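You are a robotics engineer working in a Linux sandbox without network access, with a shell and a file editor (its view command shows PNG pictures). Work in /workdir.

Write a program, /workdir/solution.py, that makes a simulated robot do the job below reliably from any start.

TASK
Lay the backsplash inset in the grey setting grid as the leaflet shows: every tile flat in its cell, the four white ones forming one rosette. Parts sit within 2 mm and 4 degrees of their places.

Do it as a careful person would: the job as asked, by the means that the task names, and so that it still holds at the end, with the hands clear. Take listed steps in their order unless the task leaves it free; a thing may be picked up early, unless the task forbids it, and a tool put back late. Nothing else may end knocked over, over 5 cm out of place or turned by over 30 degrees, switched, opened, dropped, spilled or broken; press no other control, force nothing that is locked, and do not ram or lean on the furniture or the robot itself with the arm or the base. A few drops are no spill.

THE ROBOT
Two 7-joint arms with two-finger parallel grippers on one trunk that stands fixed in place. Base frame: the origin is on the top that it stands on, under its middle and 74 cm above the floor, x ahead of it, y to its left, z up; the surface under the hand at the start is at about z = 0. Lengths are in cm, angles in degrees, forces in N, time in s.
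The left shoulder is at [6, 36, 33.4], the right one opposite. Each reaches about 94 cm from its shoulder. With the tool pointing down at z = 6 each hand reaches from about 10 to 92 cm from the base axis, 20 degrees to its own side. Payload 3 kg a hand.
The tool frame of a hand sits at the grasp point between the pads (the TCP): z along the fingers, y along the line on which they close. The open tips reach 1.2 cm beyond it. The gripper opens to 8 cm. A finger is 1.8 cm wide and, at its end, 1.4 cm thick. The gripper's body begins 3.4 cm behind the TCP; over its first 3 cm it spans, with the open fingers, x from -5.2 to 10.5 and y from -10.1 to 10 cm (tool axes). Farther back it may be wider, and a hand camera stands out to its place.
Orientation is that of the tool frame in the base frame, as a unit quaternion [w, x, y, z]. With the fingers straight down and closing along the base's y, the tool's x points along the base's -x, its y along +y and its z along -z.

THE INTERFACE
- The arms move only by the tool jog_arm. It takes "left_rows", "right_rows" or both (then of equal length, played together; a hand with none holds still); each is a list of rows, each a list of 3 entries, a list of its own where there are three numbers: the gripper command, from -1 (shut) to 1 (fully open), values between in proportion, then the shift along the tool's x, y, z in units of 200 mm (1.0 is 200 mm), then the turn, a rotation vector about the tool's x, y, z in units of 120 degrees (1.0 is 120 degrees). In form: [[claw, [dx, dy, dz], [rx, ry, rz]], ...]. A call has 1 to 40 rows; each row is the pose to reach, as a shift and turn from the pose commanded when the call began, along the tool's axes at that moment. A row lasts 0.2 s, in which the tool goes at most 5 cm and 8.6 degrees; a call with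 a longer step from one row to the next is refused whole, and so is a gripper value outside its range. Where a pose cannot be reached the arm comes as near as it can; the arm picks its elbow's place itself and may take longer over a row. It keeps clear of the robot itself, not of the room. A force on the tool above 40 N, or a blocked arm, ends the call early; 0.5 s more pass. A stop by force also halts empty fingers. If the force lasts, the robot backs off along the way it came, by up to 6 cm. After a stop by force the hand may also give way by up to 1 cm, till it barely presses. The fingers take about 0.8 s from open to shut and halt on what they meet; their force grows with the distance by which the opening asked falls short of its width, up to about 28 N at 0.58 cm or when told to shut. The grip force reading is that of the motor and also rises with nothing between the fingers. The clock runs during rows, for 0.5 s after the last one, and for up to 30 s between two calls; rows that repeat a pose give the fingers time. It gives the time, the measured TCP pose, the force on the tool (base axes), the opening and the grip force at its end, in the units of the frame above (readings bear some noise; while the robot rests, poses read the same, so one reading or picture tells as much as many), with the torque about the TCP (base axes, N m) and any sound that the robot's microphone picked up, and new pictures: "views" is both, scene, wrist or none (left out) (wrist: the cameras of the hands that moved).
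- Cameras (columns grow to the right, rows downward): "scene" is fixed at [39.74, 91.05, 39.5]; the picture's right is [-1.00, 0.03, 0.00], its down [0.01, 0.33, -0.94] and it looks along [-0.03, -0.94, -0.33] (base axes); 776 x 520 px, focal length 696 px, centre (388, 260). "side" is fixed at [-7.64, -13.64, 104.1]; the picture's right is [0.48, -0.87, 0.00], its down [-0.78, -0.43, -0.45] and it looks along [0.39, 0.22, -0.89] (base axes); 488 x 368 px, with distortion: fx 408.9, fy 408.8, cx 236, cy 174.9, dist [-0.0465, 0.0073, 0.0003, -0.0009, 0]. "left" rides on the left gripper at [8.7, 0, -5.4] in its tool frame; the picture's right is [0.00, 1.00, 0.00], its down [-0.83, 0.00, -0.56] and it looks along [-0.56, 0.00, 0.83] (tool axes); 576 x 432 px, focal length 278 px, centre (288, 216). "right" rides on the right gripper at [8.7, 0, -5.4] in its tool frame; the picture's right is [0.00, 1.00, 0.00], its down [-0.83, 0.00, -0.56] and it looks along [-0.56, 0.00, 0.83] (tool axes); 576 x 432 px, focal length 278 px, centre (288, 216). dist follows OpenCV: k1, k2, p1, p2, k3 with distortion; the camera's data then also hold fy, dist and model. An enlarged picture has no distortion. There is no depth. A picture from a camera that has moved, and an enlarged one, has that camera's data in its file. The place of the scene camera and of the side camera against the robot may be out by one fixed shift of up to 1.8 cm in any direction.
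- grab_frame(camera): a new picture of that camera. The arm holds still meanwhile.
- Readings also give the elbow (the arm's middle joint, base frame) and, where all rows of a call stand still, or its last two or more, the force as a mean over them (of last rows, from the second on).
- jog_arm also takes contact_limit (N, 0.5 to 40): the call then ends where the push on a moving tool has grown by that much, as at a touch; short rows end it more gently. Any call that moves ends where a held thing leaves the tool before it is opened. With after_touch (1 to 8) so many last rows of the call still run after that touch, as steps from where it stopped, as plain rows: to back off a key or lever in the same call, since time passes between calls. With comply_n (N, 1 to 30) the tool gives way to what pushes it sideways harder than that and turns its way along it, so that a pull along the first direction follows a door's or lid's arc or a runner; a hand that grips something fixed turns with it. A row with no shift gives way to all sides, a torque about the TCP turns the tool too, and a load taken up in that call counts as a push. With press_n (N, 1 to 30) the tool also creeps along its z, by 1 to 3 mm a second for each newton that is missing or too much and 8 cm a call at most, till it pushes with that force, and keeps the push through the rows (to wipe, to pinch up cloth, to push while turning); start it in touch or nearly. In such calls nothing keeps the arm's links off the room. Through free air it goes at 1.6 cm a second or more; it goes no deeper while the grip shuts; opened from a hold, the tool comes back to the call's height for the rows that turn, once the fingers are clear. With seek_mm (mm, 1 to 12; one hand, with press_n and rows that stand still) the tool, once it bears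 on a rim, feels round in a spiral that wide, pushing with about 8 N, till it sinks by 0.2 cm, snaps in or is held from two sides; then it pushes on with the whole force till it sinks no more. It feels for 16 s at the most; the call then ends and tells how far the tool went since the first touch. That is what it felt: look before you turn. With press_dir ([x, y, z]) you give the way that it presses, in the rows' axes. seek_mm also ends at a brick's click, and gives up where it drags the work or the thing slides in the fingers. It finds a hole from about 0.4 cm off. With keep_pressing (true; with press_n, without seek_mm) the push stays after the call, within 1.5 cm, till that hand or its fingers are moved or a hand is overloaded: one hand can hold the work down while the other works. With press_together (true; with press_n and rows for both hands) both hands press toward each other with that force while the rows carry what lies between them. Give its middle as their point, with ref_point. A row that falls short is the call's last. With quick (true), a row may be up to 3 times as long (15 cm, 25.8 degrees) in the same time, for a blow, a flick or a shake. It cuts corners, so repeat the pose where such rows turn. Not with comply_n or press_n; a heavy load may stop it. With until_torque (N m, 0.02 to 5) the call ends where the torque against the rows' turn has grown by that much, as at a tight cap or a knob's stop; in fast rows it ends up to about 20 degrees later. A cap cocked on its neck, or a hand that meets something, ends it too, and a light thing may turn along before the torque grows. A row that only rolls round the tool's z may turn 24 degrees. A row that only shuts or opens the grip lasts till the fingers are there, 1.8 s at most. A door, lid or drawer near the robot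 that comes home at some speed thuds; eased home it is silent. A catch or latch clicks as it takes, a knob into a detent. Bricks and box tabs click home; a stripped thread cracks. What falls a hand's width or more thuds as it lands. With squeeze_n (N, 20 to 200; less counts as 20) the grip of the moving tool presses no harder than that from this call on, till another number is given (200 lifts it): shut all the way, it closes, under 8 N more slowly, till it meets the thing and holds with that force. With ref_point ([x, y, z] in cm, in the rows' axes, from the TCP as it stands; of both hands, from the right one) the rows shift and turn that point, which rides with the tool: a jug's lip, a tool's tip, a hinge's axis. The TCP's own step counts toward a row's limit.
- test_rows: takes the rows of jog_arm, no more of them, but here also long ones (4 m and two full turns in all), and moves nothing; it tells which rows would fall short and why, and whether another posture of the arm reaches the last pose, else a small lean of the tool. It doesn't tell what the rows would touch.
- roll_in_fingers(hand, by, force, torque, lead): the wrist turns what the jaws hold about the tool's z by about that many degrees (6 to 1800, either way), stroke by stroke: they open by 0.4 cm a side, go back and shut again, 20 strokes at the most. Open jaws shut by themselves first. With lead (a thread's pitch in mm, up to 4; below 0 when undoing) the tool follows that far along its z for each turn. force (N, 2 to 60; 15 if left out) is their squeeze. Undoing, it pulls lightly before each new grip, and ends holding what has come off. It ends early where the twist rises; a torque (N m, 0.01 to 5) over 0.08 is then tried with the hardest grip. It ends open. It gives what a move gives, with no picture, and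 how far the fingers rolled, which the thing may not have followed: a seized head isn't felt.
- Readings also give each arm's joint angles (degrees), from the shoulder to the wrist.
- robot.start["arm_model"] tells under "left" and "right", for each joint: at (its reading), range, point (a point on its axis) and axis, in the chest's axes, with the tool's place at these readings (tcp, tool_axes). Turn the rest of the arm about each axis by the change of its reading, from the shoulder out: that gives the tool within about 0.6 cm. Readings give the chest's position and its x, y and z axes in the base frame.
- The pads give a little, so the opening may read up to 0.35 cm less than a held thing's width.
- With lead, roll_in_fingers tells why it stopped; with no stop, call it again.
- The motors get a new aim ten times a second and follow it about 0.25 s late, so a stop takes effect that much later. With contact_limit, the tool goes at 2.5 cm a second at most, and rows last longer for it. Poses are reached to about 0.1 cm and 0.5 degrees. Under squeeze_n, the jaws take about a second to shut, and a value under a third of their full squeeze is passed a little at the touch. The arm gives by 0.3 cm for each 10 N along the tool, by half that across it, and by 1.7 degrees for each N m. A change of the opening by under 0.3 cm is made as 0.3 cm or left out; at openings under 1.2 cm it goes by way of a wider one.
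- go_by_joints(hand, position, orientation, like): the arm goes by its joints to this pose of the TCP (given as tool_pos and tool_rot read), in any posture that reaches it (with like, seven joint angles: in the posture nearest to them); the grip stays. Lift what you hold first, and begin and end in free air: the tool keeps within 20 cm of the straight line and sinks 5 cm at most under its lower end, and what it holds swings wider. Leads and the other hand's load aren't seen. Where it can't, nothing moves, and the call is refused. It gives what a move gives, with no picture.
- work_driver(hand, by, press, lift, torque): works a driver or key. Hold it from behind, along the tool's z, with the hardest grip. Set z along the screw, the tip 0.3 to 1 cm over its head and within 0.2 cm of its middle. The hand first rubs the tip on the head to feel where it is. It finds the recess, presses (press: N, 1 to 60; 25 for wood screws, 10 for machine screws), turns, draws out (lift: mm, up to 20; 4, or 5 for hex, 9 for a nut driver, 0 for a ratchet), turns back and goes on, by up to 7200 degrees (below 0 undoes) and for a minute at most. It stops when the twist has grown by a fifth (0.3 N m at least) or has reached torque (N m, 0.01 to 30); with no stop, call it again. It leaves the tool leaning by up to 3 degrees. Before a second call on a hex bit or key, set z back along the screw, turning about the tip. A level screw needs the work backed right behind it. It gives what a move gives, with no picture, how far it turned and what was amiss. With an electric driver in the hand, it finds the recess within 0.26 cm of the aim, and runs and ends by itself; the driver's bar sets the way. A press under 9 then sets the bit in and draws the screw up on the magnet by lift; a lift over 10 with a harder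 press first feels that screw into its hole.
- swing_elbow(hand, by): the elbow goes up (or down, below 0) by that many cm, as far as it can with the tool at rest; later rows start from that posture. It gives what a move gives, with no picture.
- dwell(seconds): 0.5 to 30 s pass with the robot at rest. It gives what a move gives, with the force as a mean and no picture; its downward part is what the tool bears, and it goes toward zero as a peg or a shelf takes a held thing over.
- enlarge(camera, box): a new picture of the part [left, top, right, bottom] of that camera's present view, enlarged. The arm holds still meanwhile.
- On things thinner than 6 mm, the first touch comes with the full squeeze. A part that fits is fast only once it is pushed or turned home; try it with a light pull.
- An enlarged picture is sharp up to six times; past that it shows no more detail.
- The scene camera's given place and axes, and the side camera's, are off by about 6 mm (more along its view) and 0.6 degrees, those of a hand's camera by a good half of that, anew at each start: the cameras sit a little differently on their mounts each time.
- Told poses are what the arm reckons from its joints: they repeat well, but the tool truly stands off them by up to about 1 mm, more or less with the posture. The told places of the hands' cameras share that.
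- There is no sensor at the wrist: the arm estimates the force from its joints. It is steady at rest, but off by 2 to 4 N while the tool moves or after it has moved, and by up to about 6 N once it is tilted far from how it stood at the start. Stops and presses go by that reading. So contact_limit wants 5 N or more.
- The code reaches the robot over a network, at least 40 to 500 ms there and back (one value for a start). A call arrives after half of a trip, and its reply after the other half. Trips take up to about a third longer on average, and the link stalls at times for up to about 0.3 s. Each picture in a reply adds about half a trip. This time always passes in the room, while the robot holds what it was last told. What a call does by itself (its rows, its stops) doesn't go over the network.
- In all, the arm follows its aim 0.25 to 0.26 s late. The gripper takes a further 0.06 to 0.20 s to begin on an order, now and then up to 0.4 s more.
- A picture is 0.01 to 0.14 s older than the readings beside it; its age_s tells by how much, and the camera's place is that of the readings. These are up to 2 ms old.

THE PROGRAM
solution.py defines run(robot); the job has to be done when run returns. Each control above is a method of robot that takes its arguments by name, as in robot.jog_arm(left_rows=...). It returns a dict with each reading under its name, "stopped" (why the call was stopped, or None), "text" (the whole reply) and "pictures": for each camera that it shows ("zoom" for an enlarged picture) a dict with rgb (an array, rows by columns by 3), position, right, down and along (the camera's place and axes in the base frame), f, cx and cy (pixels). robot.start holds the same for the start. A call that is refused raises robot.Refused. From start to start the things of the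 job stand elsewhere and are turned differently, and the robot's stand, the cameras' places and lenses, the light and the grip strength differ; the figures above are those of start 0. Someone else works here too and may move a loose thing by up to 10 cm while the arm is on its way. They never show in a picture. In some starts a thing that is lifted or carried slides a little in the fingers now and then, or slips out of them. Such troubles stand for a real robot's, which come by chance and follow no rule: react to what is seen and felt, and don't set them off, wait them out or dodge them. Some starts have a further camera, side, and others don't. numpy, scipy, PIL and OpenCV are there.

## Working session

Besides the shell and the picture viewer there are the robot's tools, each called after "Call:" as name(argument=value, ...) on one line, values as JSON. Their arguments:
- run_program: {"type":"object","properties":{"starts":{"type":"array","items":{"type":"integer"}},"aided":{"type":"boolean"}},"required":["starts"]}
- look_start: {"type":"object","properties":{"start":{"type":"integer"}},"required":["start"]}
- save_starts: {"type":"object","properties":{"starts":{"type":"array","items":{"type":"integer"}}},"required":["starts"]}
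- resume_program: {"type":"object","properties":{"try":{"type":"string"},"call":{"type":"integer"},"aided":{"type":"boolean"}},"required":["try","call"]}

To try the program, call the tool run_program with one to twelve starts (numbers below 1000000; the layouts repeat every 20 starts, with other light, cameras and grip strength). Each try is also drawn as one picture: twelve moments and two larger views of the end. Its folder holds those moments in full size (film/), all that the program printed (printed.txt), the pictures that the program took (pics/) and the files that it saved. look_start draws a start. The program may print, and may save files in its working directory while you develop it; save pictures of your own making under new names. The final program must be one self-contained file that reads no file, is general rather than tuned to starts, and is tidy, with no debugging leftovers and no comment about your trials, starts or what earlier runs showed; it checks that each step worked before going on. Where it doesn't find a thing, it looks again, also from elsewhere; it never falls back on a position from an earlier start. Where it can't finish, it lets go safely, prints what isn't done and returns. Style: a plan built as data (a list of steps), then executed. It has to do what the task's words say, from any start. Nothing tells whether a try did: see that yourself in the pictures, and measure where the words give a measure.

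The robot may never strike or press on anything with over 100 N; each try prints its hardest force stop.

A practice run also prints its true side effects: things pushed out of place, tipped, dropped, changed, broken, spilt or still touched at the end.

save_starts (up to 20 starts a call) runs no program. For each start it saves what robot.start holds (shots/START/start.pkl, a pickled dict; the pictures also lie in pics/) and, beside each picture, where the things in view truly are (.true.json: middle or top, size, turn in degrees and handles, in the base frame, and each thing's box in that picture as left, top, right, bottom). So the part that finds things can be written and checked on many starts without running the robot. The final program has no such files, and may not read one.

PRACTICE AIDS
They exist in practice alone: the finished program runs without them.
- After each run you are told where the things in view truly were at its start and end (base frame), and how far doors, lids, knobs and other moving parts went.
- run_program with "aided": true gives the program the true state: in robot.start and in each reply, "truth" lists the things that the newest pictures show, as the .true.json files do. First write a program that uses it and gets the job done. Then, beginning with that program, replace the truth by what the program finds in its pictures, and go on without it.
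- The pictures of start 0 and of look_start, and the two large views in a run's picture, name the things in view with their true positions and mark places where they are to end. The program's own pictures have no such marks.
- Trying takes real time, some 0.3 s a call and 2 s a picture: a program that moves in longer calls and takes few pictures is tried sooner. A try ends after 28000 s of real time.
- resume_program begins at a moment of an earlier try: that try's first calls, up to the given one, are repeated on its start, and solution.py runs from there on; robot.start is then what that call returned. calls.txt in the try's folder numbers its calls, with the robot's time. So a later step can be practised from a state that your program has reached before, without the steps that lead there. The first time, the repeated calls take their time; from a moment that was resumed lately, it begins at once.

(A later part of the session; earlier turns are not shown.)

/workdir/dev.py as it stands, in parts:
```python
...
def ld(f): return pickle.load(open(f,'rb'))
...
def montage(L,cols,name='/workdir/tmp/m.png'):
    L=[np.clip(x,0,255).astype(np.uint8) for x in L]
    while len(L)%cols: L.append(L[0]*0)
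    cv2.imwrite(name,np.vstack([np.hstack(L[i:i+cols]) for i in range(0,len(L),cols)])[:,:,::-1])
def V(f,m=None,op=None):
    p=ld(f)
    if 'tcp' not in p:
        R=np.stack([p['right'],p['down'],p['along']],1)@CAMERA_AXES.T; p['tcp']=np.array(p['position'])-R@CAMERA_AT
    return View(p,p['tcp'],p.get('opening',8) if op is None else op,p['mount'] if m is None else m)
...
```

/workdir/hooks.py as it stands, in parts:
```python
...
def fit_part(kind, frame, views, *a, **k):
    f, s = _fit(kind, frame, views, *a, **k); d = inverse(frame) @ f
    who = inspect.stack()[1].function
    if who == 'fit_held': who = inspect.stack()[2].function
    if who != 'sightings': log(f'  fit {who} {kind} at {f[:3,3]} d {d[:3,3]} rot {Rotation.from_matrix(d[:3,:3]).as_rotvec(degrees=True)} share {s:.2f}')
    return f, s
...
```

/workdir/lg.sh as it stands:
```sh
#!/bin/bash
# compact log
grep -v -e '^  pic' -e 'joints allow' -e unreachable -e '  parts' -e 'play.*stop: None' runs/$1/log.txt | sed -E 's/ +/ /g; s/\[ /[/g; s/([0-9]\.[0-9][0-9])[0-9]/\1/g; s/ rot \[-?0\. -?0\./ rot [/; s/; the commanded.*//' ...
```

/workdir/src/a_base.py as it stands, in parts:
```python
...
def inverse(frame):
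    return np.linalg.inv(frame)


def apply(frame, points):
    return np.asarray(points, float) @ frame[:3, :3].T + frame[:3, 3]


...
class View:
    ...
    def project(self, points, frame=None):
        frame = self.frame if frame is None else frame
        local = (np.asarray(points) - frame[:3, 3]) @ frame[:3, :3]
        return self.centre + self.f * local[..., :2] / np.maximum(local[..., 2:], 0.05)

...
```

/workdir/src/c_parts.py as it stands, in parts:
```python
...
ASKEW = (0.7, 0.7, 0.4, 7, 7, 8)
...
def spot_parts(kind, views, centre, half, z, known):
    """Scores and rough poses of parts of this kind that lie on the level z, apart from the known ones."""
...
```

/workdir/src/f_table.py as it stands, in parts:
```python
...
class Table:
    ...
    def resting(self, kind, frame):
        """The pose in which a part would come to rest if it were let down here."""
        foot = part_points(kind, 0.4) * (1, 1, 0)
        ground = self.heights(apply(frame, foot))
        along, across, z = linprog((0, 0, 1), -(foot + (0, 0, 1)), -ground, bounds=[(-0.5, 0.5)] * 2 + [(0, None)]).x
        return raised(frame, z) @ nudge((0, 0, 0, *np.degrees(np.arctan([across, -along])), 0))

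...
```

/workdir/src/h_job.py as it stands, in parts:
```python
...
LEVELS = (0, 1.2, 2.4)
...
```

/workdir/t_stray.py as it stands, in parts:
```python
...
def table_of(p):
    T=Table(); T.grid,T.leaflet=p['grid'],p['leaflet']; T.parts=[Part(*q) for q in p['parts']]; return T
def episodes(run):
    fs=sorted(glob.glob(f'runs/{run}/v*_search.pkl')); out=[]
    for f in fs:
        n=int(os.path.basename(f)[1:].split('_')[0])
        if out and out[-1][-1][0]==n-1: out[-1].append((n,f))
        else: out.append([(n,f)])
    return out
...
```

```bash
cd /workdir; python3 t_stray.py 020_start0 2>&1 | grep -v '^$' | head -36 | cut -c1-150;  python3 t_stray.py 020_start2 2>&1 | grep -v '^$' | head -40 | cut -c1-150
```

```text
020_start0 [19, 20] 4.7s missing {} astray [('rosette', [34.0, 13.1, 2.0])]
   true rosette [33.9 13.2  2.5] yaw 120.0 tilt 0 -> d [ 0.063 -0.108 -0.021] yaw -0 tilt 0 laid False
020_start0 [26, 27] 5.0s missing {} astray []
020_start0 [30, 31] 8.2s missing {} astray [('rosette', [27.7, 0.9, 2.0])]
   true rosette [27.7  0.9  2.5] yaw 6.0 tilt 0 -> d [ 0.021 -0.043 -0.023] yaw -0 tilt 1 laid False
020_start0 [38, 39] 9.1s missing {} astray [('rosette', [31.6, 2.2, 2.3])]
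   true rosette [31.6  2.2  2.7] yaw -97.0 tilt 14 -> d [ 0.024 -0.066  0.068] yaw 2 tilt 14 laid False
020_start0 [47, 48] 7.2s missing {} astray [('rosette', [24.9, 11.8, 1.9])]
   true rosette [24.9 11.9  2.5] yaw -49.0 tilt 0 -> d [ 0.04  -0.057 -0.062] yaw 0 tilt 0 laid False
020_start0 [55, 56] 3.5s missing {} astray [('red', [36.2, 18.9, 0.2]), ('blue', [37.9, -4.9, 1.9])]
   true blue [37.9 -4.9  2.5] yaw 67.0 tilt 0 -> d [-0.012 -0.046 -0.115] yaw -1 tilt 1 laid False
020_start0 [64, 65] 4.3s missing {} astray []
020_start0 [71, 72] 2.5s missing {} astray []
020_start0 [78, 79, 80] 3.8s missing {} astray [('blue', [32.7, 6.0, 2.4])]
   true blue [ 34.8 -11.    1.2] yaw 51.0 tilt 90 -> NOT FOUND
020_start0 [82, 83] 3.3s missing {} astray [('blue', [31.7, 2.4, 2.0])]
   true blue [ 34.8 -11.    1.2] yaw 51.0 tilt 90 -> NOT FOUND
020_start0 [85, 86] 3.6s missing {} astray [('blue', [35.6, 1.2, 2.1])]
   true blue [ 34.8 -11.    1.2] yaw 51.0 tilt 90 -> NOT FOUND
020_start0 [88, 89] 3.8s missing {} astray [('yellow', [28.9, -12.3, -0.2]), ('blue', [32.8, 7.0, 2.7])]
   true blue [ 34.8 -11.    1.2] yaw 51.0 tilt 90 -> NOT FOUND
   true yellow [ 29.  -12.1   0.5] yaw 13.0 tilt 0 -> d [-0.15  -0.199 -0.247] yaw 3 tilt 5 laid False
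020_start0 [91, 92] 4.0s missing {} astray [('blue', [31.6, 5.3, 2.0])]
   true blue [ 34.8 -11.    1.2] yaw 51.0 tilt 90 -> NOT FOUND
020_start0 [94, 95, 96, 97] 6.2s missing {} astray [('blue', [35.7, 6.3, 2.0])]
   true blue [ 34.8 -11.    1.2] yaw 51.0 tilt 90 -> NOT FOUND
020_start0 [99, 100] 3.4s missing {} astray [('blue', [36.9, 6.4, 2.4])]
   true blue [ 34.8 -11.    1.2] yaw 51.0 tilt 90 -> NOT FOUND
020_start0 [102, 103] 3.9s missing {} astray [('blue', [35.7, 6.3, 2.2])]
   true blue [ 34.8 -11.    1.2] yaw 51.0 tilt 90 -> NOT FOUND
020_start0 [105, 106] 3.9s missing {} astray [('blue', [36.7, 5.3, 2.1])]
   true blue [ 34.8 -11.    1.2] yaw 51.0 tilt 90 -> NOT FOUND
020_start0 [108, 109] 3.3s missing {} astray [('blue', [32.3, 1.9, 2.3])]
   true blue [ 34.8 -11.    1.2] yaw 51.0 tilt 90 -> NOT FOUND
020_start0 [111, 112] 3.3s missing {} astray [('blue', [32.8, 1.4, 2.3])]
   true blue [ 34.8 -11.    1.2] yaw 51.0 tilt 90 -> NOT FOUND
020_start2 [19, 20] 6.4s missing {} astray [('rosette', [33.4, 17.9, 0.7])]
   true rosette [33.5 18.1  1.2] yaw 144.0 tilt 12 -> d [-0.054 -0.054 -0.025] yaw -1 tilt 12 laid False
020_start2 [27, 28] 6.3s missing {} astray []
020_start2 [31, 32, 33, 34] 11.0s missing {} astray []
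020_start2 [40, 41] 6.0s missing {} astray [('rosette', [25.1, 17.6, 0.6])]
   true rosette [25.1 17.8  1.2] yaw -98.0 tilt 15 -> d [-0.029 -0.026 -0.083] yaw 0 tilt 14 laid False
020_start2 [48, 49] 6.5s missing {} astray [('rosette', [35.4, 12.7, 1.9])]
   true rosette [35.4 12.7  2.5] yaw -63.0 tilt 0 -> d [-0.004 -0.047 -0.051] yaw 0 tilt 1 laid False
020_start2 [56, 57, 58, 59] 2.5s missing {} astray [('blue', [37.4, -9.5, 0.9])]
   true blue [37.3 -9.5  1.3] yaw 56.0 tilt 17 -> d [ 0.004 -0.082  0.072] yaw 0 tilt 14 laid False
020_start2 [61, 62] 2.2s missing {} astray [('blue', [38.0, -8.9, 1.2])]
   true blue [37.9 -8.9  1.4] yaw 58.0 tilt 21 -> d [ 0.024 -0.084  0.239] yaw 0 tilt 18 laid False
020_start2 [69, 70] 3.1s missing {} astray [('blue', [35.4, -3.0, 2.0])]
020_start2 [75, 76] 2.8s missing {} astray [('blue', [36.9, 10.9, 2.2])]
020_start2 [79, 80] 2.1s missing {} astray [('blue', [26.2, 4.8, 1.7])]
   true blue [26.2  4.9  2.5] yaw -77.0 tilt 17 -> d [-0.04  -0.064 -0.276] yaw -0 tilt 7 laid False
020_start2 [88, 89] 2.5s missing {} astray [('blue', [31.6, 2.2, 2.1])]
   true blue [25.1 -9.9  1.2] yaw -5.0 tilt 90 -> NOT FOUND
020_start2 [91, 92] 2.6s missing {} astray [('blue', [35.9, 1.3, 2.3])]
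   true blue [25.1 -9.9  1.2] yaw -5.0 tilt 90 -> NOT FOUND
020_start2 [94, 95, 96, 97] 3.9s missing {'blue': 1} astray []
   true blue [25.1 -9.9  1.2] yaw -5.0 tilt 90 -> NOT FOUND
020_start2 [106, 107, 108, 109, 110, 111] 3.3s missing {'blue': 1} astray []
   true blue [25.1 -9.9  1.2] yaw -5.0 tilt 90 -> NOT FOUND
020_start2 [113, 114] 2.7s missing {} astray [('trim', [42.7, 28.3, 0.0]), ('blue', [32.6, 6.6, 2.2])]
   true trim [42.6 28.3  0.8] yaw -91.0 tilt 0 -> d [-0.034 -0.011  0.011] yaw 1 tilt 10 laid False
   true blue [25.1 -9.9  1.2] yaw -5.0 tilt 90 -> NOT FOUND
020_start2 [116, 117, 118, 119] 3.0s missing {'blue': 1} astray [('trim', [42.7, 28.3, 0.0])]
   true trim [42.6 28.3  0.8] yaw -91.0 tilt 0 -> d [-0.034 -0.011  0.011] yaw 1 tilt 10 laid False
   true blue [25.1 -9.9  1.2] yaw -5.0 tilt 90 -> NOT FOUND
020_start2 [128, 129] 2.8s missing {} astray [('blue', [35.8, 1.1, 2.2])]
   true blue [25.1 -9.9  1.2] yaw -5.0 tilt 90 -> NOT FOUND
020_start2 [131, 132] 2.7s missing {} astray [('blue', [36.9, 1.4, 2.3])]
   true blue [25.1 -9.9  1.2] yaw -5.0 tilt 90 -> NOT FOUND
020_start2 [134, 135] 2.2s missing {} astray [('blue', [36.8, 5.2, 2.4])]
   true blue [25.1 -9.9  1.2] yaw -5.0 tilt 90 -> NOT FOUND
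020_start2 [137, 138] 2.3s missing {} astray [('blue', [36.8, 1.1, 2.4])]
   true blue [25.1 -9.9  1.2] yaw -5.0 tilt 90 -> NOT FOUND
020_start2 [140, 141, 142] 2.9s missing {} astray [('blue', [32.3, 1.8, 2.3])]
   true blue [25.1 -9.9  1.2] yaw -5.0 tilt 90 -> NOT FOUND
```

```bash
cd /workdir && ./lg.sh 020_start0 150 | awk '/lay blue 3/{f=1} f' | head -42
```

```text
656s lay blue 3
656s pick left blue [34.95 -12.00 -0.00] yaw -90 hold [0. 0. 1.72] tilt 0 w 2.4 op 3.0
 fit pick blue at [34.92 -11.99 -0.00] d [0.01 0.02 -0.00] rot [ 0.43] share 1.00
 fit measure_hold blue at [34.85 -11.97 -0. ] d [0.01 0. -0. ] rot [ -0.] share 1.00
 DROPPED at [33.57 -8.08 5.52]
 TROUBLE in lay: dropped on purpose
672s recover
674s look_round [32.93 -6.57 6.98]
674s search [32.93 -6.57 6.98]
 astray [('blu', [32.7, 6.0, 2.4], 86, 10)] missing {}
687s lay blue 3
687s rescue blue [32.7 6.02 2.36]
687s shift blue [32.7 6.02 2.36]
687s pick left blue [32.7 6.02 2.36] yaw -4 hold [0. 0. 1.84] tilt 0 w 4.8 op 6.1
 fit pick blue at [32.52 6.27 2.31] d [0.24 0.19 0. ] rot [ 0.46] share 0.45
 TROUBLE in pick: the fingers closed to 0.0 cm on the blue part
 TROUBLE in shift: the fingers closed to 0.0 cm on the blue part
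 TROUBLE in rescue: the fingers closed to 0.0 cm on the blue part
 TROUBLE in lay: the fingers closed to 0.0 cm on the blue part
701s recover
703s look_round [32.43 6.56 4.15]
703s search [32.43 6.56 4.15]
 astray [('blu', [31.7, 2.4, 2.0], 176, 1)] missing {}
709s lay blue 3
709s rescue blue [31.67 2.38 2.02]
709s shift blue [31.67 2.38 2.02]
709s pick left blue [31.67 2.38 2.02] yaw -94 hold [0. 0. 1.94] tilt 0 w 4.8 op 6.1
 fit pick blue at [31.59 2.39 2.02] d [0.07 -0.00 -0. ] rot [ 2.29] share 0.45
 TROUBLE in pick: the fingers closed to 0.0 cm on the blue part
 TROUBLE in shift: the fingers closed to 0.0 cm on the blue part
 TROUBLE in rescue: the fingers closed to 0.0 cm on the blue part
 TROUBLE in lay: the fingers closed to 0.0 cm on the blue part
723s recover
725s look_round [31.7 2.42 3.95]
725s search [31.7 2.42 3.95]
 astray [('blu', [35.6, 1.2, 2.1], 86, 1)] missing {}
732s lay blue 3
732s rescue blue [35.64 1.23 2.14]
732s shift blue [35.64 1.23 2.14]
732s pick left blue [35.64 1.23 2.14] yaw -94 hold [0. 0. 1.84] tilt 0 w 2.4 op 3.7
 fit pick blue at [35.69 1.20 2.14] d [-0.02 -0.04 -0. ] rot [ 3.58] share 0.50
 TROUBLE in pick: the fingers closed to 0.0 cm on the blue part
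```

```bash
cd /workdir && cat > t_v.py <<'E'
from dev import *
L=[]
for run,ns,c in (('020_start0',(78,79,80,82,83,94),(34.8,-11,1.2)),('020_start2',(88,89,94,95,96,97),(25.1,-9.9,1.2))):
    for n in ns:
        v=V(glob.glob(f'runs/{run}/v{n:03d}*')[0]); p=v.project(np.array(c)).astype(int)
        im=cv2.copyMakeBorder(v.rgb,*[200]*4,cv2.BORDER_CONSTANT); p=np.clip(p,-100,600)+200
        L.append(cv2.resize(im[p[1]-50:p[1]+50,p[0]-50:p[0]+50],(250,250),interpolation=cv2.INTER_CUBIC))
montage(L,4)
E
python3 t_v.py
```

```text
(no output)
```

View /workdir/tmp/m.png

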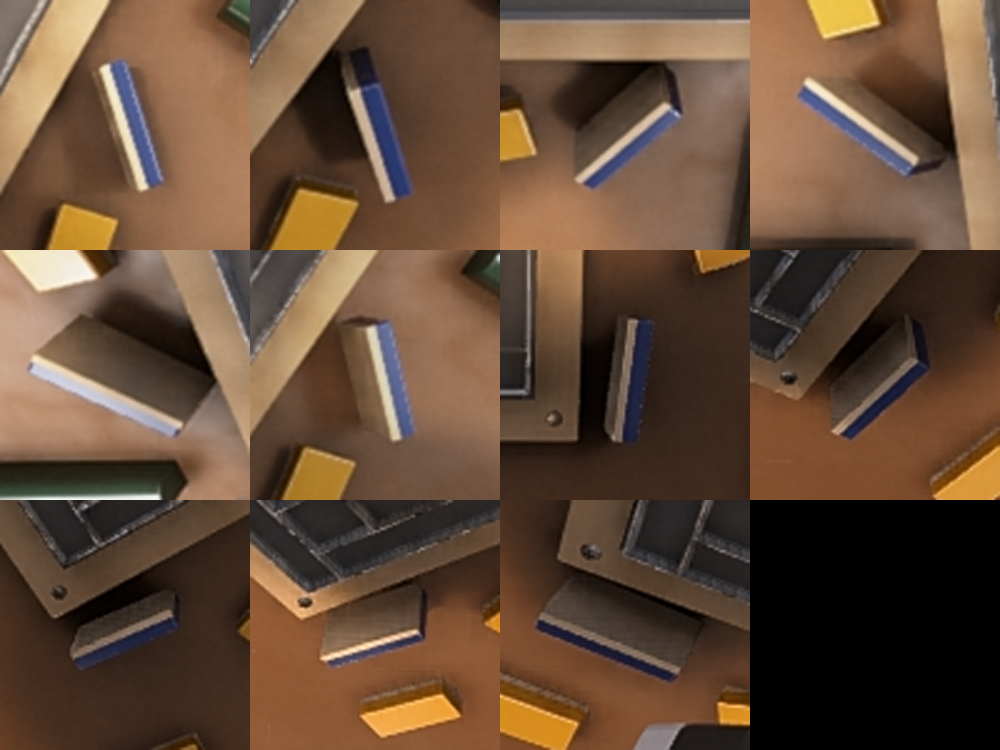

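```bash
cd /workdir && cat > t_sight.py <<'E'
from t_stray import *
import itertools
for run in sys.argv[1:]:
    for ep in episodes(run)[:11]:
        p=ld(ep[0][1]); T=table_of(p); vs=[V(f) for _,f in ep]; kind=p['step'][0]
        T.parts=[q for q in T.parts if q.laid]
        out=[]
        for level in LEVELS:
            for score,rough in spot_parts(kind,vs,np.array(p['point'][:2]),21,level,[q for q in T.parts if q.kind==kind]):
                if np.abs(apply(inverse(T.grid),rough[:3,3])[:2]).max()>16: continue
                best=max((fit_part(kind,g,vs,ASKEW,(0.8,0.5,0.25,0.12)) for g in (rough,T.resting(kind,rough))),key=lambda r:r[1])
                mid=apply(best[0],(0,0,0.5))
                d=min([np.linalg.norm(mid-t['centre']) for t in p['truth'] if t['name'][:3]==kind[:3]]+[9])
                out.append(f"{score:.2f}/{best[1]:.2f}{'*' if d<0.4 else '~' if d<1.2 else ''}")
        print(run[-6:],ep[0][0],kind[:3],' '.join(out[:14]))
E
python3 t_sight.py 020_start0 020_start2
```

```text
start0 19 ros 0.62/0.28 0.47/0.13 0.47/0.04 0.46/0.09 0.65/0.93* 0.48/0.19 0.47/0.13 0.46/0.15 0.71/0.93* 0.51/0.16 0.50/0.04 0.46/0.16 0.46/0.21
start0 26 ros 0.52/0.23 0.51/0.14 0.46/0.18 0.51/0.07 0.47/0.20 0.51/0.14 0.46/0.22
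start0 30 ros 0.65/0.39 0.55/0.36 0.52/0.08 0.46/0.16 0.46/0.04 0.87/1.00* 0.74/0.97* 0.54/0.09 0.49/0.16 0.49/0.06 0.49/0.12 0.49/0.15 0.87/0.97* 0.62/0.99*
start0 38 ros 0.68/0.59~ 0.61/0.96* 0.51/0.11 0.51/0.05 0.48/0.17 0.47/0.00 0.89/0.96* 0.75/0.89* 0.67/0.96* 0.53/0.11 0.50/0.02 0.49/0.16 0.48/0.20 0.85/0.96*
start0 47 ros 0.71/0.41* 0.69/0.82* 0.68/1.00* 0.67/0.45 0.51/0.13 0.49/0.20 0.47/0.14 0.95/1.00* 0.92/1.00* 0.83/0.83* 0.77/0.98* 0.51/0.15 0.48/0.28 0.77/0.98*
start0 55 blu 0.92/0.57* 0.68/1.00* 0.39/0.37 0.37/0.33 0.37/0.40 0.36/0.50 0.30/0.45 0.30/0.31 0.87/1.00* 0.76/0.46 0.42/0.35 0.42/0.47 0.33/0.56 0.32/0.36
start0 64 blu 0.89/0.64* 0.88/0.89* 0.45/0.33 0.44/0.23 0.43/0.43 0.41/0.35 0.32/0.30 0.74/0.65* 0.64/0.79* 0.46/0.49 0.46/0.46 0.45/0.28 0.44/0.24 0.60/0.29
start0 71 blu 0.94/0.80* 0.90/1.00* 0.46/0.29 0.40/0.27 0.33/0.15 0.73/0.79* 0.66/1.00* 0.44/0.49 0.39/0.38 0.34/0.32 0.56/0.25~ 0.49/1.00* 0.46/0.17 0.39/0.25
start0 78 blu 0.43/0.47 0.40/0.51 0.40/0.28 0.33/0.21 0.31/0.31 0.45/0.22 0.45/0.45 0.44/0.43 0.39/0.50 0.34/0.22 0.31/0.24 0.42/0.22 0.40/0.24 0.39/0.28
start0 82 blu 0.43/0.54 0.42/0.50 0.41/0.37 0.40/0.63 0.32/0.39 0.32/0.36 0.30/0.58 0.46/0.55 0.45/0.50 0.45/0.39 0.44/0.45 0.37/0.46 0.34/0.39 0.33/0.28
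start0 85 blu 0.43/0.28 0.43/0.36 0.42/0.63 0.40/0.53 0.33/0.29 0.31/0.33 0.46/0.57 0.44/0.33 0.44/0.60 0.44/0.33 0.35/0.48 0.33/0.31 0.31/0.56 0.43/0.28
start2 19 ros 0.75/1.00* 0.51/0.06 0.46/0.17 0.45/0.14 0.67/1.00* 0.52/0.05 0.52/0.12 0.46/0.05 0.59/1.00* 0.49/0.07 0.49/0.10
start2 27 ros 0.88/0.78* 0.53/0.53 0.47/0.19 0.46/0.20 0.46/0.26 0.88/1.00* 0.68/0.40~ 0.46/0.24 0.46/0.19 0.50/0.23 0.49/0.99* 0.47/0.22
start2 31 ros 0.91/0.91* 0.52/0.16 0.51/0.08 0.48/0.42 0.48/0.08 0.48/0.16 0.47/0.10 0.86/0.99* 0.59/0.91* 0.52/0.17 0.50/0.21 0.61/1.00* 0.54/0.31 0.54/0.17
start2 40 ros 0.78/0.91* 0.56/0.98* 0.53/0.59 0.48/0.11 0.48/0.13 0.46/0.19 0.45/0.13 0.90/0.98* 0.88/0.99* 0.72/0.91* 0.49/0.14 0.46/0.18 0.61/0.98* 0.57/0.91*
start2 48 ros 0.73/0.44 0.72/0.40 0.54/0.60* 0.52/0.27 0.51/0.32 0.50/0.36 0.48/0.11 0.48/0.19 0.93/0.99* 0.92/0.99* 0.91/0.98* 0.82/0.95* 0.52/0.22 0.48/0.17
start2 56 blu 0.83/0.76* 0.45/0.26 0.78/0.71* 0.55/0.50 0.30/0.36 0.62/0.50 0.54/0.62*
start2 61 blu 0.82/0.75* 0.76/1.00* 0.89/0.50 0.84/0.86* 0.34/0.44 0.83/0.50 0.64/0.75* 0.31/0.37 0.30/0.19
start2 69 blu 0.63/0.65 0.39/0.40 0.39/0.17 0.37/0.38 0.36/0.29 0.32/0.33 0.84/0.98 0.66/0.46~ 0.41/0.38 0.38/0.37 0.37/0.28 0.32/0.17 0.31/0.33 0.79/0.98
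start2 75 blu 0.67/0.67 0.38/0.40 0.35/0.54 0.35/0.51 0.34/0.46 0.32/0.33 0.32/0.26 0.83/0.64 0.65/0.50 0.42/0.38 0.40/0.39 0.40/0.47 0.38/0.60 0.31/0.51
start2 79 blu 0.61/0.47 0.40/0.35 0.39/0.38 0.37/0.35 0.36/0.30 0.35/0.31 0.33/0.29 0.85/0.89* 0.41/0.35 0.41/0.33 0.40/0.31 0.40/0.36 0.30/0.31 0.75/0.79*
start2 88 blu 0.41/0.29 0.40/0.39 0.39/0.35 0.37/0.37 0.45/0.32 0.43/0.31 0.40/0.25 0.40/0.39 0.31/0.28 0.30/0.28 0.42/0.32 0.39/0.31 0.37/0.42 0.37/0.36
```

```bash
cd /workdir && grep -n "part_points\|SIZE\[\|Part(" src/f_table.py src/g_plan.py src/h_job.py | cut -c1-170
```

```text
src/f_table.py:21:    length, width, height = SIZE[part.kind]
src/f_table.py:70:            points = apply(part.frame, part_points(part.kind, 1.5))
src/f_table.py:91:                        yield score + share + 0.15, Part(kind, frame)
src/f_table.py:97:                    if share > 0.4 and Part(kind, frame).astray:
src/f_table.py:98:                        yield score + share, Part(kind, frame)
src/f_table.py:102:        length, width, height = SIZE[new.kind]
src/f_table.py:113:        tops += [(part.frame[2, 3] + SIZE[part.kind][2]) * covers(part.frame, SIZE[part.kind][:2], points)
src/f_table.py:119:        foot = part_points(kind, 0.4) * (1, 1, 0)
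src/f_table.py:147:                 and np.linalg.norm(part.frame[:2, 3] - middle) < spread + SIZE[part.kind][0]]
src/g_plan.py:28:        return apply(inverse(self.hold), part_points(self.part.kind, 1.2))
src/g_plan.py:42:    length, width, _ = SIZE[part.kind]
src/g_plan.py:100:        points = apply(spot, part_points(part.kind, 1.2))
src/g_plan.py:116:    length, width, _ = SIZE["trim"]
src/g_plan.py:127:    points = apply(part.frame, part_points(part.kind, 1.2))
src/g_plan.py:139:            good = good + 1 if any(grasps(table, Part(part.kind, end), "lay", [part])) else 0
src/g_plan.py:157:    corners = apply(part.frame, part_points(part.kind)) - part.frame[:3, 3]
src/g_plan.py:160:        behind = (part_points(part.kind) @ end[:3, :3].T @ direction(facing)).min()
src/h_job.py:268:                     if apart(spot, part.frame) > 1 and can_lay(self.table, Part(part.kind, spot), cell, [part]))
src/h_job.py:371:        arm, seated = self.arm, FLOOR_Z + SIZE[kind][2] + TIP
src/h_job.py:372:        over = apply(frame, (0, 0, SIZE[kind][2])) + (0, 0, TIP + 1.3)
src/h_job.py:388:            corners = part_points(part.kind)[::2]
src/h_job.py:399:            top = apply(part.frame, (0, 0, SIZE[part.kind][2]))
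```

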